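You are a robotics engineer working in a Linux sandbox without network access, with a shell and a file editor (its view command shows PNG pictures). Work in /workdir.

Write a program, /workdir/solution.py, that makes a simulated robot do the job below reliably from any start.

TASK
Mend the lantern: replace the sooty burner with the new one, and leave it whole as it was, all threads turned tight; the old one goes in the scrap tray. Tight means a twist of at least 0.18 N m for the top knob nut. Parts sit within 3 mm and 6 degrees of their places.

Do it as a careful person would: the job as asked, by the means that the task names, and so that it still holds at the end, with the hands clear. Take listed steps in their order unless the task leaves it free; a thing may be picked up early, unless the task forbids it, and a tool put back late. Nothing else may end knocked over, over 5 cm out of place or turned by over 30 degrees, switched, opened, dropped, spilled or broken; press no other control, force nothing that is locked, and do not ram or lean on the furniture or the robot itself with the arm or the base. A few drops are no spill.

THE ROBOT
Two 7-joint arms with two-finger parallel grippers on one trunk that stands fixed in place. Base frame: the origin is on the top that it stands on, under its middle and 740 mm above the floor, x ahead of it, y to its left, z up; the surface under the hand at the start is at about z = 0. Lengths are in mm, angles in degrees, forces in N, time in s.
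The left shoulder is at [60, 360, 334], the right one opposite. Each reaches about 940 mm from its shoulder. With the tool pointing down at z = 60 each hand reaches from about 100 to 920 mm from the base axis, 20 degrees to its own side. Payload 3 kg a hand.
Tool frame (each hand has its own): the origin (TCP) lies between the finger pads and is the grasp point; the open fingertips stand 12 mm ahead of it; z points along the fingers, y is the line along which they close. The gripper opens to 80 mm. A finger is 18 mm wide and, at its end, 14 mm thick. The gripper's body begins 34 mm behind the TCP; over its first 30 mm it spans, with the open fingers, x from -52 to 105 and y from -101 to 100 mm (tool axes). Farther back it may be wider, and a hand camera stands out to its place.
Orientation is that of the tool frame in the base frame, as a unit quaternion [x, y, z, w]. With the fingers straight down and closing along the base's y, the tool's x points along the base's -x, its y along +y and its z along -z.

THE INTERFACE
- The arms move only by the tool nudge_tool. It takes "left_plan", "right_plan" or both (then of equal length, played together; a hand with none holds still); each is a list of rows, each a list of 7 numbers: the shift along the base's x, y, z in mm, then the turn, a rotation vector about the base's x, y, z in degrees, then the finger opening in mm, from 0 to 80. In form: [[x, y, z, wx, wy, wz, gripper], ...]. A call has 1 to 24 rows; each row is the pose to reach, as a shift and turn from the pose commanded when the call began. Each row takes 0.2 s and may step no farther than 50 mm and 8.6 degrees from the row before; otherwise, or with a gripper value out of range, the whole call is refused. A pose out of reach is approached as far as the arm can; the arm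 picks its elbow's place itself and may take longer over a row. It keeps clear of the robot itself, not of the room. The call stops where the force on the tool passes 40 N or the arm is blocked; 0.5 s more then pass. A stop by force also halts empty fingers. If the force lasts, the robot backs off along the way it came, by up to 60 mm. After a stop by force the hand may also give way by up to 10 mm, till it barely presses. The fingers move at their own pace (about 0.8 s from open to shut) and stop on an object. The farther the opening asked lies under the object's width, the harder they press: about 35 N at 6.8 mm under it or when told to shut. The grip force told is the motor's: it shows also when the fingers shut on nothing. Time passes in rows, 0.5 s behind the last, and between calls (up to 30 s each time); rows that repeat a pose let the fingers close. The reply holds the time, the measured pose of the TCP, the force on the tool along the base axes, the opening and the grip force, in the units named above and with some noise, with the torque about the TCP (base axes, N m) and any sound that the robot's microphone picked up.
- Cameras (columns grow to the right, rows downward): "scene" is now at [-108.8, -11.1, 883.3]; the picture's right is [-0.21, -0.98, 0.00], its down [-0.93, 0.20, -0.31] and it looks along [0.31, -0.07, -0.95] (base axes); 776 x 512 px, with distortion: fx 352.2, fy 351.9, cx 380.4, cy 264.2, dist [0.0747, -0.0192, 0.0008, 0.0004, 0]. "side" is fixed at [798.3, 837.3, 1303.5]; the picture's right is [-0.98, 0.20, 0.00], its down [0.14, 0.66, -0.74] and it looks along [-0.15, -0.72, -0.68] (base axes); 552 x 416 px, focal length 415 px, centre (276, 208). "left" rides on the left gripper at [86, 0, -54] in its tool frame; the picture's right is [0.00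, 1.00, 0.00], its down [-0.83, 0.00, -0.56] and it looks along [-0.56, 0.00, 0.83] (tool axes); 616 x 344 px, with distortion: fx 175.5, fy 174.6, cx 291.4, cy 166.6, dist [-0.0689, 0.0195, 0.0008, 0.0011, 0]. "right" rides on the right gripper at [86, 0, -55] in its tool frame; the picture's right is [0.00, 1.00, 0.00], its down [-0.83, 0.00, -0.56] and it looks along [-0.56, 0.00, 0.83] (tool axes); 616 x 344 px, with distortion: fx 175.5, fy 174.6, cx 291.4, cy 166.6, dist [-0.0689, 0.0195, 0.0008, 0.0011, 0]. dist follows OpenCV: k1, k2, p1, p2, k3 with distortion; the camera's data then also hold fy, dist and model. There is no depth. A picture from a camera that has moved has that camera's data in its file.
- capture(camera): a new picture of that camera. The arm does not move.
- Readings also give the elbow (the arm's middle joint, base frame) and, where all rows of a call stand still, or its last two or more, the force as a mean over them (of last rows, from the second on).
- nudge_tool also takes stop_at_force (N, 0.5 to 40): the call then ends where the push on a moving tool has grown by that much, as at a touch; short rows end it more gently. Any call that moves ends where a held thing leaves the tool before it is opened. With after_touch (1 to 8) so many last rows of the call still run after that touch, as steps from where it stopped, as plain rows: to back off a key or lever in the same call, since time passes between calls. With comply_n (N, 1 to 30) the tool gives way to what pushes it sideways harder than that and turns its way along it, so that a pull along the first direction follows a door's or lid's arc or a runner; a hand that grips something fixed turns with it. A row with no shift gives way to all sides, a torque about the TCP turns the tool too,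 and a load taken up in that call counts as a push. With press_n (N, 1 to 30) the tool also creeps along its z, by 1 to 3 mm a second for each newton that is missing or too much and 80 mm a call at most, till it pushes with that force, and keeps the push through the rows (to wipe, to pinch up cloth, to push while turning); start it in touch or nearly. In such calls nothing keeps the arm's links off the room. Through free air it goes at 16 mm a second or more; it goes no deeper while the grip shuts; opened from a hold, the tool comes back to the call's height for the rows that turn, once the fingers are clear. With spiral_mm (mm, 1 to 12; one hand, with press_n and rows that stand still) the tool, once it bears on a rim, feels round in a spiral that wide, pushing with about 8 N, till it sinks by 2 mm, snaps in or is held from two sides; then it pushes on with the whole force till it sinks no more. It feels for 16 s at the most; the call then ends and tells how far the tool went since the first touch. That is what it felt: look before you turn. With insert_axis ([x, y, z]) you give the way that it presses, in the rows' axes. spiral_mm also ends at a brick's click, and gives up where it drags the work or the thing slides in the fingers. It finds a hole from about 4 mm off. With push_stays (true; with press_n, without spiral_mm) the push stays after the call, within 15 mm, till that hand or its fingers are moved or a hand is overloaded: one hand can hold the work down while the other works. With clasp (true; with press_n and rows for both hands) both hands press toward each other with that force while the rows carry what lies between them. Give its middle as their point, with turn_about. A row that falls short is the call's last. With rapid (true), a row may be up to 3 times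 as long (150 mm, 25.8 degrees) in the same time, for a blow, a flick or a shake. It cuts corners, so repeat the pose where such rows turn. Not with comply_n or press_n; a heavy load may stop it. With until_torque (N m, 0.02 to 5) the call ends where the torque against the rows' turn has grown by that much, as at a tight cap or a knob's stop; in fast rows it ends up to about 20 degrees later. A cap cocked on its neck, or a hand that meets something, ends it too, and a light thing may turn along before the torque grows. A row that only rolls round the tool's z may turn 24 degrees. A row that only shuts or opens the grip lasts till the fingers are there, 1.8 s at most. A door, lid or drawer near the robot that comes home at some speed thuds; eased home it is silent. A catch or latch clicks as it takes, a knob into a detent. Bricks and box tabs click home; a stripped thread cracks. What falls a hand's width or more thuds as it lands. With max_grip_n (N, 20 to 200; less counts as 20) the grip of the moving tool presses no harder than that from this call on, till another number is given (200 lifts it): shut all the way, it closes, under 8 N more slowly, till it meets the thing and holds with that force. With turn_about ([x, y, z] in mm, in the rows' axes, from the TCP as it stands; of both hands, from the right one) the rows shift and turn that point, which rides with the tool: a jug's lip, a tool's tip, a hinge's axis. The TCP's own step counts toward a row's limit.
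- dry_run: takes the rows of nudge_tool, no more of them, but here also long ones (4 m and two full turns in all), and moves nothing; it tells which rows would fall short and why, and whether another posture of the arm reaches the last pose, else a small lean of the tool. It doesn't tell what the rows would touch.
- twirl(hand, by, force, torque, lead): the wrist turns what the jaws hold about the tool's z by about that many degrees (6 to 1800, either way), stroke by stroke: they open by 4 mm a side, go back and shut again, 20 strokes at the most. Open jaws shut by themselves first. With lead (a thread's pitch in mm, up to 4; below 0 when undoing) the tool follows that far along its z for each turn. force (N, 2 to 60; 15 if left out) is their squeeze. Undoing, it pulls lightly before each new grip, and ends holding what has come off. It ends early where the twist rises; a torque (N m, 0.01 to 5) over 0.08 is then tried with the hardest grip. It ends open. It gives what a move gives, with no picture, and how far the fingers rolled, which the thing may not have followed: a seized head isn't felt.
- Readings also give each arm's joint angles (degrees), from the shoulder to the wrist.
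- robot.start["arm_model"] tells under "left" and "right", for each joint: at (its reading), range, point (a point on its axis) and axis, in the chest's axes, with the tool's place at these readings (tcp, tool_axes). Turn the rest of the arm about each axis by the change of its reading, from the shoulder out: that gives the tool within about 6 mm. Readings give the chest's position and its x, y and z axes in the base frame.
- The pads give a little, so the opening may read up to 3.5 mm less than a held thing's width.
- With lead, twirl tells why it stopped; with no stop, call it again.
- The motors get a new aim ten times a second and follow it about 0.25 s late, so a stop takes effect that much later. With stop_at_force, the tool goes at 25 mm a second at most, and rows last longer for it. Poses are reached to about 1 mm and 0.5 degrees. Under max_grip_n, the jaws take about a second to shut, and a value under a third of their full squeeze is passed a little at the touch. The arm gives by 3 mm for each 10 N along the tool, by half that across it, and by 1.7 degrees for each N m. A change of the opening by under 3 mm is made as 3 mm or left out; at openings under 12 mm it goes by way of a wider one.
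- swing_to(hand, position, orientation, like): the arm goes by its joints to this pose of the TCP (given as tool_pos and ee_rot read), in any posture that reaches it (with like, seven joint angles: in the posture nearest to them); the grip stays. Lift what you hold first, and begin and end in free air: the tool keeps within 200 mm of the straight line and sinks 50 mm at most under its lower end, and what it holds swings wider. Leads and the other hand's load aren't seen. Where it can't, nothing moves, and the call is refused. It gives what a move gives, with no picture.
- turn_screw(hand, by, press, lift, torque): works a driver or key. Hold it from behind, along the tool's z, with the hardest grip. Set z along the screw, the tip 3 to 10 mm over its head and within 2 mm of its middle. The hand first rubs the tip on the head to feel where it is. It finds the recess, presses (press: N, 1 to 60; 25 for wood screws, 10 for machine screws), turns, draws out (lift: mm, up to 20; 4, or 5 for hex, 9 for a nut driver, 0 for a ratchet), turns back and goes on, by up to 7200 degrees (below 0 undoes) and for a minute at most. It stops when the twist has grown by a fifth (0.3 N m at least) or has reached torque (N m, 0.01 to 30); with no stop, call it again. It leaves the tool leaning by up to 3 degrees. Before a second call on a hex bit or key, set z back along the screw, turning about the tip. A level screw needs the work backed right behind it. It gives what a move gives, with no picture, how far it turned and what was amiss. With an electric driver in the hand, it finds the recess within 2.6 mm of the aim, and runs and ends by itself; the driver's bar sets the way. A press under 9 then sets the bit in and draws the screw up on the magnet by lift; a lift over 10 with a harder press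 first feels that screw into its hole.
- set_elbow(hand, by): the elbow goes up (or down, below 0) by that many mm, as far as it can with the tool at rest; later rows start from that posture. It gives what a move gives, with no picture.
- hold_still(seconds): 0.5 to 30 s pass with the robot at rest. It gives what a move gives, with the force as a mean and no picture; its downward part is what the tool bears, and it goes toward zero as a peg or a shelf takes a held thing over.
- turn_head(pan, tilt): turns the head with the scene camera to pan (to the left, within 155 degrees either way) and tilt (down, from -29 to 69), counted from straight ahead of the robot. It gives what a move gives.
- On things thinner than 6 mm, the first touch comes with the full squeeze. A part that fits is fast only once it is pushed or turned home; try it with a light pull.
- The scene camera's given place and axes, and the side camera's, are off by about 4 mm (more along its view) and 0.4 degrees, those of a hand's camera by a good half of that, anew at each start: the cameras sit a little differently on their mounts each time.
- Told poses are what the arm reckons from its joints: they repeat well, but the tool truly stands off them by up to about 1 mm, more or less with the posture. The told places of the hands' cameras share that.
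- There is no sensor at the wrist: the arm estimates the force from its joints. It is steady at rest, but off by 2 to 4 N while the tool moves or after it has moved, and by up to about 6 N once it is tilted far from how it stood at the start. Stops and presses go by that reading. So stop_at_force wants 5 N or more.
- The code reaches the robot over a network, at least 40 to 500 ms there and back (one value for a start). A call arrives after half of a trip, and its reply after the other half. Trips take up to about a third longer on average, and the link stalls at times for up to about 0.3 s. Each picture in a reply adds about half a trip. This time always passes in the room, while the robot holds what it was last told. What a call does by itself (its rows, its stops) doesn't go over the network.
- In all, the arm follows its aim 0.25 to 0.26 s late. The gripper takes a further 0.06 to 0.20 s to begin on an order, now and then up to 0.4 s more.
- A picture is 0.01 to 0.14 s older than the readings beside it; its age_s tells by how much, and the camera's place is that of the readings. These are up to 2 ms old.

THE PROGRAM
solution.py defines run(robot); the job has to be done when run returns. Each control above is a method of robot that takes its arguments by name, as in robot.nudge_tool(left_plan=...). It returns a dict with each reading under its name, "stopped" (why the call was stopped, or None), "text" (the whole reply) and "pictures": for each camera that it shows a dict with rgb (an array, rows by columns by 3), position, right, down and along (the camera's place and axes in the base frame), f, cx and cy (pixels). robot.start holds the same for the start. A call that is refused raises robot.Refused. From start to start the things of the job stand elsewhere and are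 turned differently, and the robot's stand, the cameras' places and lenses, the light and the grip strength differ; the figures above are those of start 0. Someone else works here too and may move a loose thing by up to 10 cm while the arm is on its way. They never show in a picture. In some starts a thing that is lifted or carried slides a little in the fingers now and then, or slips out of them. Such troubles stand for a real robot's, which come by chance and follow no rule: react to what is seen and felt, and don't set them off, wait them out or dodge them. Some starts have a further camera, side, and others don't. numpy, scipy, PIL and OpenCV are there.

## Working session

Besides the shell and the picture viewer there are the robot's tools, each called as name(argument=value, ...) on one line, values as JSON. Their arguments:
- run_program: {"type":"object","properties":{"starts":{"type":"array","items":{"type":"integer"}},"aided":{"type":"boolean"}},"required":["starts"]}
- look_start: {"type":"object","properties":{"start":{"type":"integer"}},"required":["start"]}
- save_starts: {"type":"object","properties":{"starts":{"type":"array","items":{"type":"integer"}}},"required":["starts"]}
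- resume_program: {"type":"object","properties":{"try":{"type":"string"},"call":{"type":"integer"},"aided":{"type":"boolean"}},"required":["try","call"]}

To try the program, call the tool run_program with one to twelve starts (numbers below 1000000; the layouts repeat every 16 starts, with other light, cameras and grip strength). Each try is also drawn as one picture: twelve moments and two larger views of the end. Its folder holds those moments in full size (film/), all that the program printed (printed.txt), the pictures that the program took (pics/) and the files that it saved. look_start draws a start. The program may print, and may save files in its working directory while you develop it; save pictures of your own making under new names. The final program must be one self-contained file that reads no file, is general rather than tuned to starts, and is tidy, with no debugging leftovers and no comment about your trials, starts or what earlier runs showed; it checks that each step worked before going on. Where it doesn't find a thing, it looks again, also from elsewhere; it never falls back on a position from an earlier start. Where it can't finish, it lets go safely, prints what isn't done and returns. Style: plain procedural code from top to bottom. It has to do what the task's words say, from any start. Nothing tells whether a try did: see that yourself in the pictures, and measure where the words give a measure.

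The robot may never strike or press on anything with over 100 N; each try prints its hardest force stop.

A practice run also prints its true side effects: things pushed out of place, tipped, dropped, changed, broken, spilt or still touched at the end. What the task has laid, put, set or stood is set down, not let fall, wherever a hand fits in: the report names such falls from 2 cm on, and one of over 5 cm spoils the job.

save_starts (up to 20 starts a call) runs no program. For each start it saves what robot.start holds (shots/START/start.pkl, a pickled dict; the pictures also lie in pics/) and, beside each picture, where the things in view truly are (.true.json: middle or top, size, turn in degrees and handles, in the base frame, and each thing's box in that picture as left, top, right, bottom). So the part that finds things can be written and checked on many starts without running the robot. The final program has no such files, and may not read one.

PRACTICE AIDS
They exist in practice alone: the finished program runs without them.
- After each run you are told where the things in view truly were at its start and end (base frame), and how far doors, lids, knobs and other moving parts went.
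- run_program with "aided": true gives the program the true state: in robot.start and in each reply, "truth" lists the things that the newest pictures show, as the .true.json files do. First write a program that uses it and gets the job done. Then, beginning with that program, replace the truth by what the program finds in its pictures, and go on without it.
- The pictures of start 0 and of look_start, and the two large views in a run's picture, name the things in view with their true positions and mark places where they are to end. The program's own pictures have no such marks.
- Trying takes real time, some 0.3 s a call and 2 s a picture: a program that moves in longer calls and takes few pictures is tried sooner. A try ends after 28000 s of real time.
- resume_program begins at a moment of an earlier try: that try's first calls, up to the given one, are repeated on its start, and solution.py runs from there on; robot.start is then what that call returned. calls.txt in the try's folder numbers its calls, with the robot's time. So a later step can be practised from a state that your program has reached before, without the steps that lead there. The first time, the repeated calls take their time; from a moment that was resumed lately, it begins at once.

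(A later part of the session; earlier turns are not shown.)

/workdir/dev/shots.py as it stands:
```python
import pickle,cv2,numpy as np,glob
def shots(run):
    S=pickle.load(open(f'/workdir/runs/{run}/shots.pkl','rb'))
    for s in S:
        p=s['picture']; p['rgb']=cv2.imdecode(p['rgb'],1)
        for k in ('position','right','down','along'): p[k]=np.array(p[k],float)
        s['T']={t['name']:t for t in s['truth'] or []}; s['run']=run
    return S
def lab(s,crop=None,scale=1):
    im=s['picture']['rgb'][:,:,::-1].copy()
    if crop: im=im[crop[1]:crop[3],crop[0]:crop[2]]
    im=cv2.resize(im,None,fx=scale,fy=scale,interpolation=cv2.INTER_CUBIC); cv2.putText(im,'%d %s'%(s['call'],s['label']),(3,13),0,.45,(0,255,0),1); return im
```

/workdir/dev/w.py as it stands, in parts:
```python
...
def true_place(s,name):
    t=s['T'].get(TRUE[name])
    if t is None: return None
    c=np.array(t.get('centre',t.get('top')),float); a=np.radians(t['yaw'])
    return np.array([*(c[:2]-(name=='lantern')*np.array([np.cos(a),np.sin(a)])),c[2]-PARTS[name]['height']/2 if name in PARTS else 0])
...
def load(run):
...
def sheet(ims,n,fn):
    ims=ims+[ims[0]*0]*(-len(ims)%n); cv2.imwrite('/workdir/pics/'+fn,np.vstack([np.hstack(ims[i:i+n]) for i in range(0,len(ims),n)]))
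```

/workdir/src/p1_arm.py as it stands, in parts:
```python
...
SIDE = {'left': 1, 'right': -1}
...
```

```bash
cd /workdir; cat src/p6_see.py src/p7_match.py
```

```text
# ---------------------------------------------------------------- pictures

# Where a finger's dark pad meets its white body, counted from the pad's face: pairs of ends.
PAD_EDGES = np.array([[[8.6, 9, 9.6], [8.6, 9, -2.9]], [[7.6, 9, -4.4], [-8.4, 9, -4.4]]])
# The corners of a finger's tip and of its slanting shank.
FINGER_CORNERS = [[[x, y, z] for x in (-10, 9.5) for y in (0, 15) for z in (-5.5, 13)],
                  [[x, y, z] for x in (-10, 9.5) for y, z in ((8, -4), (16, -3), (29, -21), (29, -39), (7, -39))]]


def project(view, points):
    """The pixels (..., 2) at which points of the base frame appear; far outside for those behind the camera."""
    local = (np.asarray(points, np.float32) - view['place'].astype(np.float32)) @ view['axes'].astype(np.float32)
    depth = np.maximum(local[..., 2], 1e-3)
    x, y = np.clip(local[..., 0] / depth, -2.6, 2.6), np.clip(local[..., 1] / depth, -2.6, 2.6)
    k1, k2, p1, p2, k3 = view.get('dist', [0] * 5)
    square = x * x + y * y
    near = np.minimum(square, 5)
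    scale = 1 + near * (k1 + near * (k2 + near * k3))
    return np.stack([view['cx'] + view['f'] * (x * scale + 2 * p1 * x * y + p2 * (square + 2 * x * x)),
                     view['cy'] + view.get('fy', view['f']) * (y * scale + 2 * p2 * x * y + p1 * (square + 2 * y * y))], -1)


def sample(image, pixels):
    """The image's values at the pixels; zero outside."""
    rows = pixels.reshape(-1, pixels.shape[-2], 2).astype(np.float32)
    values = [cv2.remap(image, rows[i:i + 30000], None, cv2.INTER_LINEAR) for i in range(0, len(rows), 30000)]
    return np.concatenate(values).reshape(pixels.shape[:-1] + image.shape[2:])


def grid(*axes):
    return np.stack(np.meshgrid(*axes, indexing='ij'), -1).reshape(-1, len(axes))


def climb(score, start, steps, rounds=7):
    """Raise the score from the start by trying ever finer steps in all its numbers; score takes a stack."""
    best = np.array(start, float)
    moves = grid(*[[-step, 0, step] if step else [0] for step in steps])
    for k in range(rounds):
        for _ in range(4):
            move = moves[np.argmax(score(best + moves * 0.6 ** k) - 1e-9 * np.abs(moves).sum(1))]
            best += move * 0.6 ** k
            if not move.any():
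                break
    return best


def mount_error(view, gap):
    """How far a hand camera sits from its told place, in the tool's axes, as the fingers in its picture show."""
    grey = cv2.GaussianBlur(view['colour'].mean(2), (0, 0), 0.6)
    edges = np.linspace(PAD_EDGES[:, 0], PAD_EDGES[:, 1], 10).reshape(-1, 3) + [0, gap / 2, 0]
    outward = np.tile([[0, 0.8, 0], [0, 0.8, -0.4]], (10, 1))
    points = np.vstack([edges + outward, edges - outward])
    points = np.vstack([points, points * [1, -1, 1]])

    def contrast(errors):
        values = sample(grey, project(view, view['tcp'] + (points - errors[:, None]) @ view['tool'].T))
        light, dark = values.reshape(len(errors), 2, 2, -1).transpose(2, 0, 1, 3)
        return ((light - dark) / (light + dark).mean(2, keepdims=True).clip(0.05)).mean((1, 2))

    errors = grid(*[np.arange(-9, 9.1, 1)] * 3)
    return climb(contrast, errors[contrast(errors).argmax()], [0.8] * 3)


def edge_maps(colour):
    """The direction in which the colour changes, as cosine and sine of twice its angle, weighted in three ways."""
    smooth = cv2.GaussianBlur(np.sqrt(colour + 0.05), (0, 0), 0.6)
    gx, gy = cv2.Scharr(smooth, -1, 1, 0) / 32, cv2.Scharr(smooth, -1, 0, 1) / 32
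    doubled = np.dstack([(gx * gx - gy * gy).sum(2), (2 * gx * gy).sum(2)])
    strength = (gx * gx + gy * gy).sum(2, keepdims=True) + 0.02 ** 2
    return {'plain': doubled / strength, 'broad': cv2.GaussianBlur(doubled / strength, (0, 0), 1.2),
            'sharp': doubled / strength ** 0.75}


def tones(rgb):
    """Each pixel's blueness, redness and brightness as logarithms, counted from those of the table's wood."""
    red, green, blue = np.log(cv2.GaussianBlur(rgb.astype(np.float32), (0, 0), 0.8) + 2).transpose(2, 0, 1)
    tone = np.dstack([blue - green, red - green, green])
    wood = (np.abs(tone[..., 0] + 0.42) < 0.22) & (np.abs(tone[..., 1] - 0.33) < 0.17)
    return tone - (np.median(tone[wood], 0) if wood.mean() > 0.02 else np.float32([-0.36, 0.33, np.median(green)]))


def blank_out(view, points):
    """Mark the part of the picture that a body with these corners hides."""
    cv2.fillConvexPoly(view['free'], cv2.convexHull(project(view, points).round().astype(np.int32)), 0)


def blank_gripper(view, gap):
    view['free'][int(view['cy'] + 0.77 * view['f']):] = 0
    for side in (1, -1):
        for corners in FINGER_CORNERS:
            blank_out(view, view['tcp'] + ((np.array(corners) + [0, gap / 2, 0]) * [1, side, 1]) @ view['tool'].T)


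def blank_balls(view, centres, radii):
    around = ring(1, 0, 12) @ view['axes'].T
    for centre, radius in zip(centres, radii):
        if (centre - view['place']) @ view['axes'][:, 2] > radius + 20:
            blank_out(view, centre + radius * around)
# ---------------------------------------------------------------- how the things look

# Round things as profiles from the foot up and inward: radius, height, and how clearly that corner shows as a rim.
PROFILES = {
    'nut': [(8.4, 0.1, 0.5), (8.4, 8, 0), (13.85, 9.1, 1), (13.85, 20, 0.25), (12.7, 20.85, 1)],
    'shade': [(62.2, 2.5, 1), (19.5, 15, 1), (19.5, 30, 1), (3.5, 30, 1)],
    'chimney': [(25, 1, 0.5), (24.5, 23, 1), (3.2, 23, 1)],
    'shield': [(33, 3, 1), (11.2, 6, 0), (11.2, 17, 0.5), (3.5, 17, 1)],
    'globe': [(26.3, 0, 0.7), (28.75, 0, 0.3), (28.75, 70, 1)],
    'mantle': [(10, 0, 0.5), (14, 6, 0.5), (14, 30, 1), (10, 36, 0.5), (3.5, 36, 1)],
    'burner': [(16.5, 0, 0.5), (16.5, 14, 1), (11.2, 14, 0), (11.2, 23.5, 0.5), (3.3, 24, 1)],
    'lantern': [(48, 0, 0), (55.2, 30, 1), (48, 50, 0), (33, 68, 0), (35, 81, 1), (30, 81, 1), (30, 75, 0),
                (3, 75, 0), (3, ROD_TOP, 0.5)]}
PROFILES['sooty burner'] = PROFILES['burner']
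# Colours as ranges of blueness, redness and brightness, counted from the wood's.
BRASS, BLUE = ((-3, -0.3), (-0.4, 0.45), (-1.5, 2)), ((0.42, 2), (-2, -0.38), (-1.5, 1))
CREAM, WHITE = ((0.1, 0.4), (-0.4, -0.12), (0, 1.2)), ((0.2, 0.5), (-0.45, -0.17), (0.15, 1.5))
METAL, SOOT = ((0.12, 0.55), (-0.55, 0.05), (-1.3, 2)), ((0.1, 0.55), (-0.55, -0.1), (-2.5, -0.35))
WOOD, GREY = ((-0.2, 0.25), (-0.2, 0.2), (-0.9, 0.6)), ((0.2, 0.7), (-0.7, -0.17), (-1.5, 0.15))
YELLOW = ((-0.1, 0.25), (-0.35, -0.1), (0.1, 1.2))
# Rings on their upper faces: radius, height, colour.
FACES = {
    'nut': [(4, 21, BRASS), (10, 21, BRASS)],
    'shade': [(38, 9, CREAM), (54, 4, CREAM), (15, 30, BLUE)],
    'chimney': [(10, 23, METAL), (20, 23, METAL)],
    'shield': [(18, 5, METAL), (28, 4, METAL)],
    'globe': [(15, 0, WOOD)],
    'mantle': [(7.5, 36, WHITE)],
    'burner': [(7.5, 24, BRASS), (13, 14, BRASS)],
    'sooty burner': [(7.5, 24, SOOT), (13, 14, SOOT)],
    'lantern': [(49, 48, BLUE)]}
# Flat things by the corners of a face, and its colour.
PANELS = {
    'tray': ([(-69, -54, 30), (69, -54, 30), (69, 54, 30), (-69, 54, 30)], GREY),
    'stand': ([(-50, -50, 9), (50, -50, 9), (50, 50, 9), (-50, 50, 9)], YELLOW),
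    'leaflet': ([(-210, -97, 2), (210, -97, 2), (210, 55, 265), (-210, 55, 265)], WHITE)}


def ring(radius, z, count):
    angles = np.arange(count) * 2 * np.pi / count
    return np.column_stack([radius * np.cos(angles), radius * np.sin(angles), np.full(count, z)])


def in_sight(points, camera, discs):
    """Whether the camera sees the points past discs (radius, height) around the z axis."""
    share = (discs[:, 1] - points[:, 2:]) / (camera[2] - points[:, 2:] + 1e-6)
    hits = points[:, None, :2] + share[..., None] * (camera - points)[:, None, :2]
    return ~((share > 0.002) & (np.linalg.norm(hits, axis=2) < discs[:, 0] - 0.3)).any(1)


def round_model(pieces, camera):
    """What a camera sees of round things (name, height) on one axis.

    Gives points on the edges with their directions and weights, and points on the faces with their colours.
    """
    edges, faces, discs = [], [], [(0, 0)]
    for name, foot in pieces:
        profile = np.array(PROFILES[name], float) + [0, foot, 0]
        for radius, z, weight in profile:
            points = ring(radius, z, 12 + 2 * int(radius / 2.5))
            edges.append(np.column_stack([points, np.cross(points, [0, 0, 1 / radius]), [weight] * len(points)]))
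        for low, high in zip(profile, profile[1:]):
            discs += [] if name == 'globe' else [(low + share * (high - low))[:2] for share in (0, 0.12, 0.5, 1)]
            grazing = low[0] / (np.hypot(*camera[:2]) + 1e-6)
            if high[1] - low[1] > 8 and abs(high[0] - low[0]) < 1 and grazing < 0.8:
                for angle in np.arctan2(camera[1], camera[0]) + np.arccos(grazing) * np.array([1, -1]):
                    edges += [[low[0] * np.cos(angle), low[0] * np.sin(angle), z, 0, 0, 1, min(1, 0.3 / grazing)]
                              for z in np.arange(low[1] + 2, high[1], 4 if low[0] > 5 else 10)]
        if name != 'globe' or foot == 0:
            faces += [[*point, *np.ravel(colour)] for radius, z, colour in FACES[name] for point in ring(radius, z + foot, 10)]
    edges, faces, discs = np.vstack(edges), np.reshape(faces, (-1, 9)), np.array(discs)
    return (edges[in_sight(edges[:, :3], camera, discs) & (edges[:, 6] > 0)],
            faces[in_sight(faces[:, :3] + [0, 0, 1], camera, discs)])


def panel_model(name):
    corners, colour = np.array(PANELS[name][0], float), PANELS[name][1]
    edges = [[*(a + share * (b - a)), *((b - a) / np.linalg.norm(b - a)), 1]
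             for a, b in zip(corners, np.roll(corners, 1, 0)) for share in np.linspace(0.1, 0.9, 14)]
    shares = grid(*[np.linspace(0.12, 0.88, 5)] * 2)
    points = corners[0] + shares @ (corners[[1, 3]] - corners[0])
    return np.array(edges), np.column_stack([points, np.tile(np.ravel(colour), (len(points), 1))])


def pose_axes(pose):
    """The axes of a thing at a pose: x, y, z of its foot, its turn, and its lean toward that turn."""
    return Rotation.from_euler('ZY', pose[3:], degrees=True).as_matrix()


def model(view, pieces, pose):
    """The edges and faces of a thing at a pose, in the base's axes from its foot."""
    axes, name = pose_axes(pose), pieces[0][0]
    edges, faces = panel_model(name) if name in PANELS else round_model(pieces, (view['place'] - pose[:3]) @ axes)
    if pose[4] > 45:
        middle = ring(PARTS[name]['radius'] * 0.6, PARTS[name]['height'] / 2, 10)
        faces = np.column_stack([middle, np.tile(np.ravel(FACES[name][0][2]), (10, 1))])
    return (np.column_stack([edges[:, :3] @ axes.T, edges[:, 3:6] @ axes.T, edges[:, 6]]),
            np.column_stack([faces[:, :3] @ axes.T, faces[:, 3:]]))


def outline(pieces, pose):
    """Points that span a thing at a pose."""
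    if pieces[0][0] in PANELS:
        points = PANELS[pieces[0][0]][0]
    else:
        points = np.vstack([ring(radius + 1.5, foot + z, 16) for name, foot in pieces for radius, z, _ in PROFILES[name]])
    return pose[:3] + points @ pose_axes(pose).T


def match(view, shape, places, kind):
    """How well a model fits a picture at each of the places, by its edges and by the colours of its faces."""
    edges, faces = shape
    pixels = project(view, places[:, None] + edges[:, :3])
    middle = project(view, places.mean(0) + edges[None, :, :3])
    dx, dy = (project(view, places.mean(0) + edges[:, :3] + edges[:, 3:6]) - middle[0]).T
    across = np.column_stack([dy * dy - dx * dx, -2 * dx * dy]) / (dx * dx + dy * dy + 1e-9)[:, None]
    weights = edges[:, 6] * (sample(view['free'], middle if kind == 'sharp' else pixels) > 0.99)
    fit = ((sample(view[kind], pixels) * across).sum(2) * weights).sum(1)
    fit /= np.sqrt(weights.sum(1) * edges[:, 6].sum() + 1)
    if kind == 'sharp' or len(faces) == 0:
        return fit
    pixels = project(view, places[:, None] + faces[:, :3])
    tone, free = sample(view['tones'], pixels), sample(view['free'], pixels) > 0.99
    glare = (tone[..., 2:] > 0.6) * np.float32([0.4, 0, 0])  # a glint pales the colour
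    right = ((tone > faces[:, 3::2]) & (tone < faces[:, 4::2] + glare)).all(2)
    return fit * (0.35 + 0.65 * ((right & free).sum(1) + 0.5) / (free.sum(1) + 1))


def settle(view, pieces, pose, steps):
    """Refine a pose by steps in its place, turn and lean; gives the pose and its score."""
    pose = np.array(pose, float)
    places = pose[:3] + grid(np.arange(-6, 7), np.arange(-6, 7), [0]) * steps[:3]
    pose[:3] = places[match(view, model(view, pieces, pose), places, 'sharp').argmax()]
    for scale in (1, 0.6, 0.35, 0.2) if any(steps[3:]) else (1,):
        options = []
        for turn in grid(*[[0, -step, step] if step else [0] for step in steps[3:]]) * scale:
            turned = pose + [0, 0, 0, *turn]
            fit = partial(match, view, model(view, pieces, turned), kind='sharp')
            turned[:3] = climb(fit, pose[:3], np.array(steps[:3]) * scale, 3 if any(steps[3:]) else 6)
            options.append((fit(turned[None, :3])[0], turned))
        pose = max(options, key=lambda option: option[0])[1]
    return pose, match(view, model(view, pieces, pose), pose[None, :3], 'plain')[0]


def spot(view, pieces, centre, reach, stances, free=(0, 0, 0), allowed=None):
    """The pose within reach of the centre at which a thing fits the picture best, and its score.

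    stances are the heights, turns and leans to try, free the steps by which these may then change.
    allowed tells for places and a stance whether the thing can be there.
    """
    centre, found = np.array(centre[:2], float), []
    top = outline(pieces, np.array([*centre, *stances[0]]))[:, 2].max()
    step = np.clip(2 * np.linalg.norm(view['place'] - [*centre, top]) / view['f'], 1.2, 6)
    cell = min(2 * reach, 20 * step)
    count = np.ceil(reach / cell - 0.5)
    shifts = grid(*[np.arange(-cell / 2, cell / 2 + step / 2, step)] * 2)
    for middle in centre + cell * grid(*[np.arange(-count, count + 1)] * 2):
        near = (middle + shifts)[np.linalg.norm(middle + shifts - centre, axis=1) <= reach]
        for stance in stances if len(near) else ():
            places = np.column_stack([near, np.full(len(near), stance[0])])
            places = places[allowed(places, stance)] if allowed else places
            if len(places):
                scores = match(view, model(view, pieces, np.array([*middle, *stance])), places, 'broad')
                found.append((scores.max(), [*places[scores.argmax(), :2], *stance]))
    found.sort(key=lambda option: -option[0])
    options = [settle(view, pieces, pose, [step / 2, step / 2, *free]) for _, pose in found[:4]]
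    return max(options, key=lambda option: option[1], default=(None, 0))
```

```bash
cd /workdir; for s in 3 4; do echo "=== $s"; grep -n -E "^>|DROP|SIGHT|SETBACK|TRUTH|Stopped" runs/031_start$s/log.txt | awk '/DROP/{d=1} d' | cut -c1-170 | head -60; done
```

```text
=== 3
112:DROP nut
117:> find_loose nut
118:    SIGHT left nut reach 18  NO 0.08 true [ 344.  -115.     2.5] T 55
119:    SIGHT left nut reach 250 F ok 0.49 [ 343.  -115.5    0. ] [0. 0.] err [-1.  -0.5 -2.5] T 55
120:SETBACK Dropped('nut')
121:> take shade
123:    SIGHT left lantern reach 18  ok 0.77 [ 105.  -156.1    0. ] [0. 0.] err [ 0.3 -0.   0. ] T 0
129:> park shade
130:DROP shade
135:> find_loose shade
136:SETBACK Dropped('shade')
137:> take shade
139:    SIGHT left lantern reach 18  ok 0.77 [ 105.8 -156.6    0. ] [0. 0.] err [ 1.2 -0.5  0. ] T 0
145:> park shade
157:    SIGHT left shade reach 18  ok 0.90 [419.  197.6   0. ] [0. 0.] err [1.  0.6 0. ] T 0
158:> take chimney
163:    SIGHT left lantern reach 18  ok 0.66 [ 105.9 -155.2    0. ] [0. 0.] err [1.3 0.9 0. ] T 0
169:> park chimney
170:DROP chimney
175:> find_loose chimney
176:SETBACK Dropped('chimney')
177:> take chimney
179:    SIGHT left lantern reach 18  ok 0.51 [ 105.6 -155.2    0. ] [0. 0.] err [1.  0.9 0. ] T 0
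186:SETBACK Missed('chimney')
187:> find_loose chimney
188:    SIGHT left chimney reach 18  NO 0.00 true [ 54.  -92.   12.5] T 90
189:    SIGHT left chimney reach 250 F ok 0.67 [ 169.4 -409.2   13.6] [198.  87.] err [ 115.4 -317.2    1.1] T 90
190:> pick_fallen chimney
191:SETBACK Blocked('the left arm found no clear way')
192:> pick_fallen chimney
193:> rest left
197:SETBACK Blocked('the right arm found no clear way')
198:> pick_fallen chimney
199:> rest right
200:SETBACK Blocked('the left arm found no clear way')
201:> pick_fallen chimney
202:> rest left
203:SETBACK Blocked('the right arm found no clear way')
204:> pick_fallen chimney
205:> rest right
206:SETBACK Blocked('the left arm found no clear way')
207:> pick_fallen chimney
208:> rest left
209:SETBACK Blocked('the right arm found no clear way')
210:> pick_fallen chimney
211:> rest right
212:SETBACK Blocked('the left arm found no clear way')
213:> pick_fallen chimney
214:> rest left
215:SETBACK Blocked('the right arm found no clear way')
216:> pick_fallen chimney
217:> rest right
218:SETBACK Blocked('the left arm found no clear way')
219:> pick_fallen chimney
220:> rest left
221:SETBACK Blocked('the right arm found no clear way')
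222:> pick_fallen chimney
223:> rest right
224:SETBACK Blocked('the left arm found no clear way')
225:> pick_fallen chimney
=== 4
28:DROP burner
33:> find_loose burner
34:    SIGHT right burner reach 18  ok 0.81 [ 250.2 -390.3    9. ] [0. 0.] err [0.2 1.7 0. ] T 0
35:SETBACK Dropped('burner')
36:> relay burner
37:> pick_anyhow burner
39:    SIGHT right burner reach 18  ok 0.83 [ 250.6 -391.3    9. ] [0. 0.] err [0.6 0.7 0. ] T 0
44:> park burner
53:    SIGHT right burner reach 18  ok 0.85 [100.  221.3   0. ] [0. 0.] err [0.  0.3 0. ] T 0
54:> pick_anyhow burner
55:> rest right
63:    SIGHT left burner reach 18  ok 0.87 [100.  220.7   0. ] [0. 0.] err [ 0.  -0.3  0. ] T 0
68:> park burner
75:    SIGHT left burner reach 18  ok 0.81 [359.3 299.9   0. ] [0. 0.] err [ 0.3 -0.1  0. ] T 0
76:> reserve
77:> unscrew 87
82:    SIGHT left lantern reach 18  ok 0.80 [  82.6 -133.2    0. ] [0. 0.] err [-0.2 -0.2  0. ] T 0
113:      TRUTH top knob nut [  83. -133.  200.] -> [  82. -133.  204.] tilt 0 yaw -74.0
144:      TRUTH top knob nut [  82. -133.  204.] -> [  82. -132.  214.] tilt 0 yaw 66.0
147:> park nut
155:    SIGHT left nut reach 18  ok 0.78 [159.4  19.4   0. ] [0. 0.] err [-0.6 -0.6 -0.5] T 0
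156:> take shade
158:    SIGHT left lantern reach 18  ok 0.78 [  82.6 -132.6    0. ] [0. 0.] err [-0.2 -0.6  0. ] T 0
164:> park shade
165:SETBACK Blocked('the left arm found no clear way')
166:> park shade
167:SETBACK Blocked('the left arm found no clear way')
168:> park shade
169:SETBACK Blocked('the left arm found no clear way')
170:> park shade
180:    SIGHT left shade reach 18  ok 0.92 [ 560.  -121.6    0. ] [0. 0.] err [0.  0.4 0. ] T 0
181:> rest left
185:> take chimney
190:    SIGHT right lantern reach 18  ok 0.56 [  82.7 -134.2    0. ] [0. 0.] err [-0.1 -2.2  0. ] T 0
196:> park chimney
197:DROP chimney
202:> find_loose chimney
203:    SIGHT right chimney reach 18  NO 0.08 true [  83.  -132.   149.5] T 0
204:    SIGHT right chimney reach 250 F NO 0.31 true [  83.  -132.   149.5] T 0
205:> search chimney 300 True
207:    SIGHT right chimney reach 300 F NO 0.35 true [  83.  -132.   149.5] T 0
208:    SIGHT scene chimney reach 300 F NO 0.38 true [  83.  -132.   149.5] T 0
209:> rest right
212:    SIGHT scene chimney reach 300 F ok 0.43 [-71.7 223.8  13.3] [166.8  88.6] err [-154.7  355.8 -136.2] T 0
213:SETBACK Dropped('chimney')
214:> pick_fallen chimney
215:SETBACK Blocked('the right arm found no clear way')
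216:> pick_fallen chimney
217:SETBACK Blocked('the right arm found no clear way')
218:> pick_fallen chimney
219:SETBACK Blocked('the right arm found no clear way')
220:> pick_fallen chimney
221:> rest right
222:SETBACK Blocked('the left arm found no clear way')
223:> pick_fallen chimney
224:> rest left
225:SETBACK Blocked('the right arm found no clear way')
226:> pick_fallen chimney
227:> rest right
228:SETBACK Blocked('the left arm found no clear way')
```

```bash
cd /workdir; for s in 5 7 8 9; do echo "=== $s"; grep -n -E "^>|DROP|SIGHT|SETBACK|TRUTH|Stopped" runs/031_start$s/log.txt | awk '/DROP/{d=1} d' | grep -v "reach 18  ok" | awk '/Blocked/{b++} b<3' | cut -c1-150 | head -48; done; cat dev/w.py
```

```text
=== 5
195:DROP chimney
200:> find_loose chimney
202:SETBACK Dropped('chimney')
203:> take shield
211:> park shield
212:DROP shield
217:> find_loose shield
218:    SIGHT left shield reach 18  NO 0.05 true [110.   43.    0.5] T 0
219:    SIGHT left shield reach 250 F ok 0.80 [110.1  43.    0. ] [0. 0.] err [ 0.1 -0.  -0.5] T 0
220:SETBACK Dropped('shield')
221:> take globe
228:DROP globe
233:> find_loose globe
234:SETBACK Dropped('globe')
235:> take globe
243:> park globe
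245:      TRUTH thumb nut [ 190. -460. -268.] -> [ 252. -460. -268.] tilt 0 yaw -90.0
247:      TRUTH thumb nut [ 252. -460. -268.] -> [ 190. -460. -268.] tilt 0 yaw -90.0
248:      TRUTH thumb nut [ 190. -460. -268.] -> [ 252. -460. -268.] tilt 0 yaw -90.0
250:      TRUTH thumb nut [ 252. -460. -268.] -> [ 190. -460. -268.] tilt 0 yaw -90.0
251:      TRUTH thumb nut [ 190. -460. -268.] -> [ 252. -460. -268.] tilt 0 yaw -90.0
253:      TRUTH thumb nut [ 252. -460. -268.] -> [ 190. -460. -268.] tilt 0 yaw -90.0
254:      TRUTH thumb nut [ 190. -460. -268.] -> [ 252. -460. -268.] tilt 0 yaw -90.0
256:      TRUTH thumb nut [ 252. -460. -268.] -> [ 190. -460. -268.] tilt 0 yaw -90.0
257:      TRUTH thumb nut [ 190. -460. -268.] -> [ 252. -460. -268.] tilt 0 yaw -90.0
258:      TRUTH thumb nut [ 252. -460. -268.] -> [ 190. -460. -268.] tilt 0 yaw -90.0
259:      TRUTH thumb nut [ 190. -460. -268.] -> [ 252. -460. -268.] tilt 0 yaw -90.0
261:> take mantle
262:      TRUTH thumb nut [ 252. -460. -268.] -> [ 190. -460. -268.] tilt 0 yaw -90.0
263:      TRUTH thumb nut [ 190. -460. -268.] -> [ 252. -460. -268.] tilt 0 yaw -90.0
271:> park mantle
272:DROP mantle
277:> find_loose mantle
278:SETBACK Dropped('mantle')
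279:> take mantle
287:> park mantle
290:      TRUTH mangosteen fruit [ 207.  335. -257.] -> [ 292.  335. -257.] tilt 0 yaw -90.0
296:> rest left
300:> take sooty burner
311:> scrap sooty burner
312:DROP sooty burner
317:> find_loose sooty burner
318:    SIGHT right sooty burner reach 18  NO 0.05 true [  78. -148.   75.] T 0
319:    SIGHT right sooty burner reach 250 F NO 0.32 true [  78. -148.   75.] T 0
320:> search sooty burner 300 True
322:    SIGHT right sooty burner reach 300 F ok 0.45 [163.5 238.2   5.1] [175.2  87. ] err [ 85.5 386.2 -69.9] T 0
323:SETBACK Dropped('sooty burner')
324:> take burner
=== 7
35:DROP burner
40:> find_loose burner
42:SETBACK Dropped('burner')
43:> relay burner
44:> pick_anyhow burner
52:> park burner
60:> reserve
61:> rest left
65:> unscrew 87
104:      TRUTH top knob nut [205.  44. 200.] -> [205.  45. 204.] tilt 0 yaw 48.0
131:      TRUTH top knob nut [205.  45. 204.] -> [205.  45. 213.] tilt 0 yaw 12.0
134:> park nut
141:> take shade
149:> park shade
150:DROP shade
152:      TRUTH scrap tray [240. 319.   4.] -> [240. 323.   4.] tilt 0 yaw -92.0
156:> find_loose shade
157:    SIGHT right shade reach 18  NO 0.00 true [171. 219.   4.] T 168
158:    SIGHT right shade reach 250 F ok 0.90 [171.  220.6   0. ] [  0. 180.] err [ 0.   1.6 -4. ] T 168
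159:SETBACK Dropped('shade')
160:> pick_fallen shade
161:Stopped: the shade lies upside down
162:> let_go_safely
=== 8
113:DROP nut
118:> find_loose nut
120:SETBACK Dropped('nut')
121:> take shade
130:> park shade
140:> take chimney
148:> park chimney
149:DROP chimney
154:> find_loose chimney
155:SETBACK Dropped('chimney')
156:> take chimney
163:      TRUTH hire lantern tank [  21. -146.   99.] -> [  18. -152.  102.] tilt 3 yaw -102.0
164:      TRUTH gauze mantle [  22. -145.  117.] -> [  18. -152.  120.] tilt 3 yaw -102.0
165:      TRUTH lantern globe [  22. -145.  110.] -> [  18. -153.  113.] tilt 3 yaw -102.0
166:      TRUTH heat shield [  22. -145.  153.] -> [  17. -155.  156.] tilt 3 yaw -99.0
167:      TRUTH slotted chimney [  24. -138.  178.] -> [  20. -149.  181.] tilt 51 yaw -96.0
168:      TRUTH sooty burner [  22. -145.   87.] -> [  19. -150.   90.] tilt 3 yaw -102.0
170:      TRUTH hire lantern tank [  18. -152.  102.] -> [  21. -146.   99.] tilt 0 yaw -102.0
171:      TRUTH gauze mantle [  18. -152.  120.] -> [  21. -146.  117.] tilt 0 yaw -102.0
172:      TRUTH lantern globe [  18. -153.  113.] -> [  20. -146.  110.] tilt 0 yaw -102.0
173:      TRUTH heat shield [  17. -155.  156.] -> [  20. -146.  154.] tilt 0 yaw -94.0
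174:      TRUTH slotted chimney [  20. -149.  181.] -> [  25. -140.  178.] tilt 55 yaw -88.0
175:      TRUTH sooty burner [  19. -150.   90.] -> [  21. -145.   87.] tilt 0 yaw -102.0
177:SETBACK Missed('chimney')
178:> find_loose chimney
179:    SIGHT left chimney reach 18  NO 0.00 true [  25.  -140.   166.5] T 55
180:    SIGHT left chimney reach 250 F ok 0.44 [-100.6 -320.5   12.1] [350.8  94.6] err [-125.6 -180.5 -154.4] T 55
181:> pick_fallen chimney
182:SETBACK Blocked('the left arm found no clear way')
183:> pick_fallen chimney
184:> rest left
188:SETBACK Blocked('the right arm found no clear way')
189:> pick_fallen chimney
190:> rest right
=== 9
214:DROP sooty burner
219:> find_loose sooty burner
220:SETBACK Dropped('sooty burner')
221:> take sooty burner
229:> scrap sooty burner
239:      TRUTH sooty burner [247. 215.  21.] -> [249. 213.  16.] tilt 0 yaw 175.0
241:> find_loose sooty burner
243:> take burner
252:> thread burner
253:DROP burner
258:> find_loose burner
260:SETBACK Dropped('burner')
261:> take burner
269:> thread burner
281:> take mantle
289:> thread mantle
290:DROP mantle
295:> find_loose mantle
297:SETBACK Dropped('mantle')
298:> take mantle
308:> find_loose mantle
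310:SETBACK Dropped('mantle')
311:> take mantle
319:> thread mantle
331:> take globe
339:> thread globe
350:> take shield
358:> thread shield
359:DROP shield
364:> find_loose shield
366:SETBACK Dropped('shield')
367:> take shield
375:> thread shield
388:> take chimney
399:> thread chimney
400:DROP chimney
405:> find_loose chimney
406:SETBACK Dropped('chimney')
407:> take chimney
416:SETBACK Missed('chimney')
417:> find_loose chimney
418:    SIGHT left chimney reach 18  NO 0.00 true None T None
419:    SIGHT left chimney reach 250 F ok 0.68 [ 173.3 -380.6   11.3] [178.4  98.6] true None T None
420:> pick_fallen chimney
421:SETBACK Blocked('the left arm found no clear way')
422:> pick_fallen chimney
423:> rest left
427:SETBACK Blocked('the right arm found no clear way')
"""rebuild world + views from the shots of a logged run"""
import sys,glob,pickle,os,time
sys.path.insert(0,'/workdir/dev')
from shots import *
for f in sorted(glob.glob('/workdir/src/p*.py')): exec(open(f).read())
np.set_printoptions(precision=1,suppress=True,linewidth=200)
TRUE={'nut':'top knob nut','shade':'lantern shade','chimney':'slotted chimney','shield':'heat shield','globe':'lantern globe','mantle':'gauze mantle','sooty burner':'sooty burner','burner':'burner','lantern':'hire lantern tank','tray':'scrap tray','leaflet':'lantern leaflet','stand':'spare part stand'}
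def true_place(s,name):
    t=s['T'].get(TRUE[name])
    if t is None: return None
    c=np.array(t.get('centre',t.get('top')),float); a=np.radians(t['yaw'])
    return np.array([*(c[:2]-(name=='lantern')*np.array([np.cos(a),np.sin(a)])),c[2]-PARTS[name]['height']/2 if name in PARTS else 0])
class R: pass
CACHE={}
def load(run):
    S=shots(run); fn='/tmp/mount_%s.pkl'%run
    if os.path.exists(fn): mount,errs=pickle.load(open(fn,'rb'))
    else:
        mount,errs={}, {'left':[],'right':[]}
        for s in S:
            h=s['camera']
            if h in SIDE and h not in mount:
                p=s['picture']; tcp,axes=tool({'reply':s['reply']},h); mount[h]=((p['position']-tcp)@axes,axes.T@np.column_stack([p[k] for k in ('right','down','along')]))
        for s in S:
            if s['camera'] in SIDE and s['held'] is None and len(errs[s['camera']])<7: view_of(world_of(s,mount,errs),s['camera'],s['picture'])
        pickle.dump((mount,errs),open(fn,'wb'))
    for s in S: s['mount'],s['errs']=mount,errs
    return S
def world_of(s,mount=None,errs=None):
    r=R(); r.start=s['reply']; w=begin(r); w['mount']=mount or s['mount']; w['mount errors']=errs or {k:list(v) for k,v in s['errs'].items()}
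    w['held'],w['stack']=s['held'],list(s['stack']); w['hand']=s['camera'] if s['camera'] in SIDE else 'left'
    for n,p in s['where'].items():
        t=s.get('stance',{}).get(n,(0,0))
        if n not in w['stack'] and n!=s['held'] and ('stance' in s or n!='leaflet'): record(w,n,*p,*t)
    note_room(w); return w
def draw(s,v,pieces,pose,im=None,col=(0,255,0),k=2):
    if im is None: im=cv2.resize(s['picture']['rgb'][:,:,::-1],None,fx=k,fy=k,interpolation=cv2.INTER_CUBIC); im=(im*(0.55+0.45*cv2.resize(v['free'],None,fx=k,fy=k))[...,None]).astype(np.uint8)
    e,f=model(v,pieces,np.array(pose,float))
    for p in project(v,pose[:3]+e[:,:3]): cv2.circle(im,tuple(((p+.5)*k).astype(int).tolist()),1,col,-1)
    for p in project(v,pose[:3]+f[:,:3]): cv2.circle(im,tuple(((p+.5)*k).astype(int).tolist()),1,(255,0,255),-1)
    return im
def crop(im,v,p,w,k=2,label=''):
    c=((project(v,np.array(p,float)[None])[0]+.5)*k).astype(int); im=cv2.copyMakeBorder(im,w,w,w,w,0); c=np.clip(c,0,[im.shape[1]-2*w,im.shape[0]-2*w]); im=im[c[1]:c[1]+2*w,c[0]:c[0]+2*w].copy()
    cv2.putText(im,label,(3,12),0,.42,(0,255,255),1); return im
def sheet(ims,n,fn):
    ims=ims+[ims[0]*0]*(-len(ims)%n); cv2.imwrite('/workdir/pics/'+fn,np.vstack([np.hstack(ims[i:i+n]) for i in range(0,len(ims),n)]))
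```

```bash
cd /workdir/dev; cat > t8.py <<'E'
from w import *
ims=[]
for run in ['031_start%d'%k for k in (3,4,5,8,9)]:
    S=load(run)
    L=[s for s in S if s['label'].startswith('find_loose') and s['camera'] in SIDE and ('chimney' in s['label'] or 'sooty' in s['label'])]
    for s in L[:3]:
        im=s['picture']['rgb'][:,:,::-1].copy(); n=s['label'][11:]
        cv2.putText(im,'%s %s %s'%(run[-6:],n,true_place(s,n)),(3,12),0,.45,(0,255,255),1); ims.append(im)
sheet(ims,3,'a.png'); print(len(ims))
E
python3 t8.py
```

```text
10
```

View /workdir/pics/a.png

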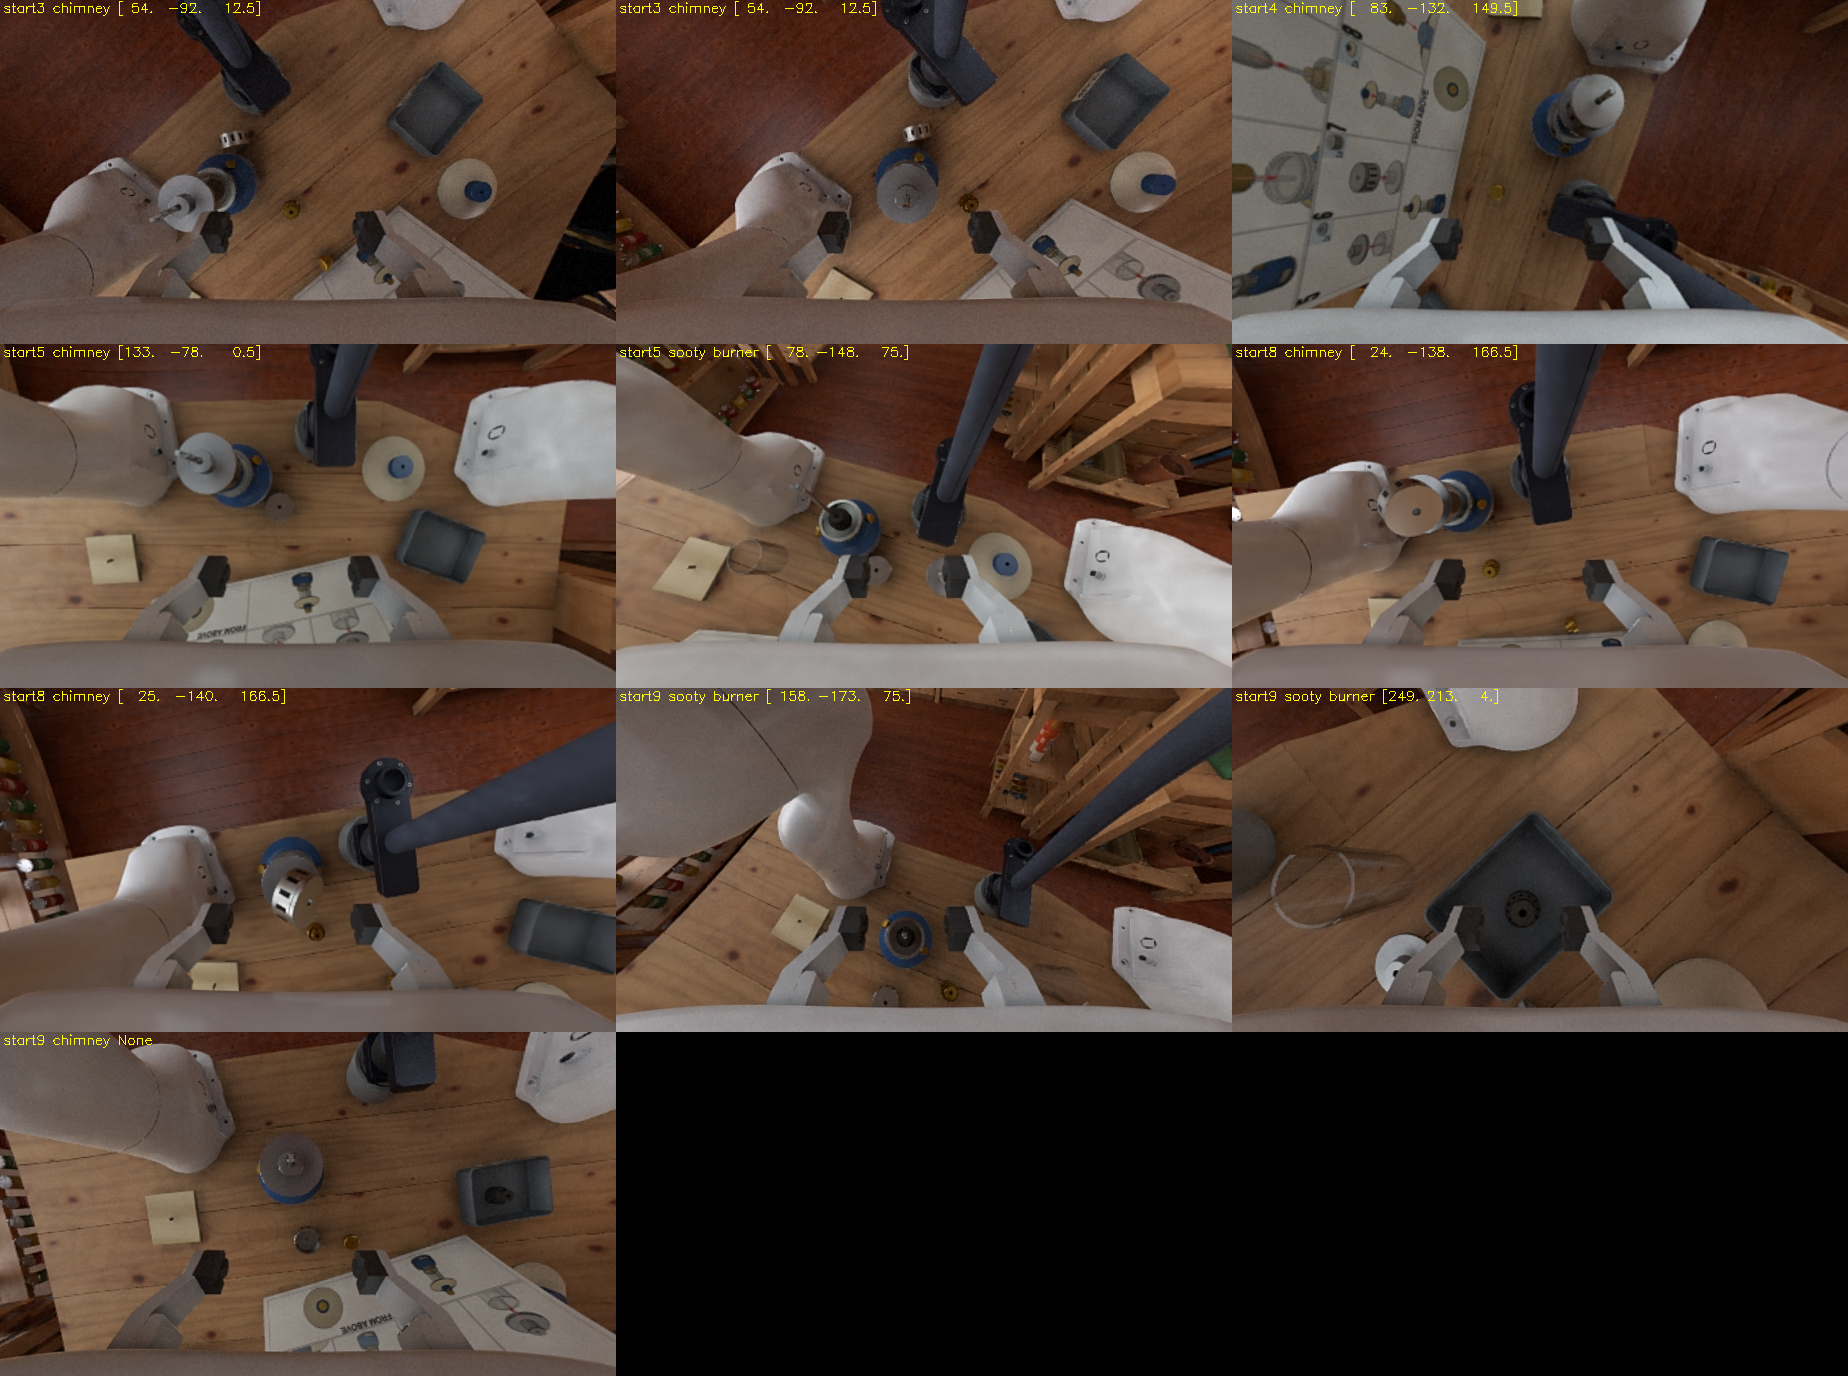

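```bash
cd /workdir; ls runs | sed 's/_start.*//' | sort | uniq -c | tr '\n' ' '; echo; for f in runs/0{0,1,2,3}*/log.txt runs/0{0,1,2}*/printed.txt; do [ -f $f ] || continue; grep -q "^DROP" $f && continue; if grep -q -i -E "left the tool|no longer|slipped|Dropped" $f; then echo "== $f"; grep -n -m1 -B4 -i -E "left the tool|no longer|slipped|Dropped" $f | cut -c1-210; fi; done 2>/dev/null | head -70
```

```text
      1 002       1 003       1 004       1 005       1 006       1 007       1 008       1 009       1 010       1 011       1 012       1 013       1 014       1 015       1 016       1 017       1 018       1 019       2 020       2 021       3 022       1 023      10 024       2 025       8 026       3 027       8 028       8 029       6 030       8 031 
== runs/026_start15/log.txt
14-  #17 t32 nudge r n2 [ 145.9 -480.8   54.7] h90 t57 g58.0 F[ 0  2 -3] Tz-0.09 q[-72  14   1 163  18  60   2]  
15-  #18 t34 nudge r n5 [ 146.  -480.7   30.2] h90 t57 g58.0 F[-1  2 -3] Tz0.02 q[-72  20   1 161  19  56   0]  
16-  #19 t36 nudge r n1 [ 145.9 -480.4   31. ] h90 t57 g28.0 F[-1  2  3] Tz-0.05 q[-72  20   1 161  19  56   0]  
17-      TRUTH burner [ 146. -481.   19.] -> [ 145. -483.   19.] tilt 15 yaw 75.0
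18:  #20 t38 nudge r n3 [ 145.4 -480.4   63.5] h90 t57 g12.5 F[-1  2 -2] Tz-0.11 q[-72  12   0 164  18  61   2]  ['stopped in row 3 (right hand): the held thing left the tool; the commanded pose is now the meas
== runs/026_start18/log.txt
15-  #18 t28 nudge r n2 [ 192.7 -412.2   52.2] h160 t57 g58.0 F[ 2 -3 -1] Tz-0.09 q[-61  19  34 161 -15  62  12]  
16-  #19 t30 nudge r n5 [ 192.5 -412.1   28.3] h160 t57 g58.0 F[ 2 -2  0] Tz0.00 q[-59  25  30 159 -19  59  15]  
17-  #20 t32 nudge r n1 [ 192.3 -411.3   29.8] h160 t57 g29.0 F[ 0 -1  6] Tz-0.05 q[-59  25  31 159 -19  60  15]  
18-      TRUTH burner [ 193. -412.   18.] -> [ 194. -411.   19.] tilt 17 yaw -144.0
19:  #21 t33 nudge r n3 [ 192.3 -411.8   62.1] h160 t57 g11.8 F[ 2 -2 -2] Tz-0.15 q[-61  16  35 162 -12  63  10]  ['stopped in row 3 (right hand): the held thing left the tool; the commanded pose is now the mea
== runs/029_start13/log.txt
172-  #146 t324 nudge r n1 [128.5 128.5 277.9] h-155 t50 g79.5 F[ 0 -1 -1] Tz-0.28 q[  6  40  74 111   4  86  59]  
173-  #147 t326 nudge r n4 [128.6 129.  165.4] h-155 t50 g79.5 F[-2  0  0] Tz-0.03 q[ 13  48  63 114  -2  75  56]  
174-  #148 t328 nudge r n6 [128.4 128.7 138. ] h-155 t50 g79.5 F[-1  0 -1] Tz-0.12 q[ 15  50  60 114  -4  73  55]  
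175-  #149 t330 nudge r n1 [128.4 128.7 138.1] h-155 t50 g56.8 F[-1  0  0] Tz-0.12 q[ 15  50  60 114  -4  73  55]  
176:  #150 t332 nudge r n10 [128.1 128.6 241.4] h-155 t50 g51.0 F[-1 -1 -2] Tz-0.28 q[  8  41  70 113   3  82  57]  ['stopped in row 8 (right hand): the held thing left the tool; the commanded pose is now the m
== runs/030_start10/log.txt
392-  #316 t514 nudge l n1 [  86.2 -197.4  244.8] h-150 t50 g50.0 F[-1 -1  0] Tz0.14 q[-33 -23 105 129  84  70  53]  
393-  #317 t516 nudge l n4 [  86.  -196.4  153.5] h-150 t50 g50.0 F[ 0 -3 -1] Tz-0.12 q[-45 -35 117 128  95  74  43]  
394-  #318 t518 nudge l n6 [  85.5 -197.1  126.1] h-150 t50 g50.0 F[-2 -1  0] Tz0.25 q[-48 -38 121 128  99  75  41]  
395-  #319 t520 nudge l n1 [  85.6 -196.9  125.5] h-150 t50 g27.5 F[-1 -1  1] Tz0.24 q[-48 -39 121 128  99  75  41]  
396:  #320 t522 nudge l n9 [  85.8 -197.3  180.7] h-150 t50 g17.7 F[-2  0 -3] Tz0.20 q[-42 -32 114 129  92  73  46]  ['stopped in row 5 (left hand): the held thing left the tool; the commanded pose is now the m
== runs/022_start1/printed.txt
107-  #110 t209 nudge l n1 [ 164.1 -170.7  245.2] h165 t30 g72.8 F[1 1 2] Tz0.07 q[  9  32  69 114  -3  68  65]  
108-  #111 t210 nudge l n2 [ 164.5 -171.1  196.9] h165 t30 g72.8 F[2 0 2] Tz-0.09 q[ 13  36  64 116  -6  62  65]  
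109-  #112 t211 nudge l n6 [ 164.  -171.1  169. ] h165 t30 g72.8 F[2 0 1] Tz0.03 q[ 15  38  61 117  -8  60  65] {'stop_at_force': 6} 
110-  #113 t213 nudge l n1 [ 164.  -171.2  169. ] h165 t30 g47.4 F[2 0 1] Tz0.02 q[ 15  38  61 117  -8  59  65]  
111:  #114 t215 nudge l n6 [ 164.5 -170.8  246. ] h165 t30 g40.9 F[1 2 4] Tz-0.14 q[ 10  32  68 114  -3  68  65]  ['stopped in row 6 (left hand): the held thing left the tool; the commanded pose is now the meas
== runs/024_start10/printed.txt
14-  #17 t29 nudge r n2 [ 195.1 -335.3   55.8] h-165 t57 g58.1 F[-1  2  1] Tz0.64 q[-32  19  38 162 -17  63  12]  
15-  #18 t30 nudge r n5 [ 195.6 -335.6   31.3] h-165 t57 g58.1 F[-2  1  2] Tz0.37 q[-31  26  34 160 -23  60  16]  
16-  #19 t32 nudge r n1 [ 195.6 -335.7   31.4] h-165 t57 g30.9 F[-2  1  2] Tz0.37 q[-31  26  34 160 -23  60  16]  
17-  #20 t34 nudge r n3 [ 194.6 -335.4   72. ] h-165 t57 g30.9 F[ 2  1 -1] Tz0.18 q[-34  14  42 163 -13  65   9]  
18:  #22 t36 nudge r n17 [ 195.7 -335.3  239.9] h-165 t57 g11.9 F[-1  1 -1] Tz0.36 q[-27 -32  43 162   8 100 -18]  ['heard: thud', 'stopped in row 4 (right hand): the held thing left the tool; the commanded pos
== runs/026_start15/printed.txt
1:cpu 4 Not done: Dropped('burner')
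== runs/026_start18/printed.txt
1:cpu 3 Not done: Dropped('burner')
== runs/029_start13/printed.txt
1:cpu 72 SETBACK Dropped('globe') | Stopped: the sooty burner is nowhere to be seen | Not done: the old burner is not in the scrap tray; the burner is not o twist 0
```

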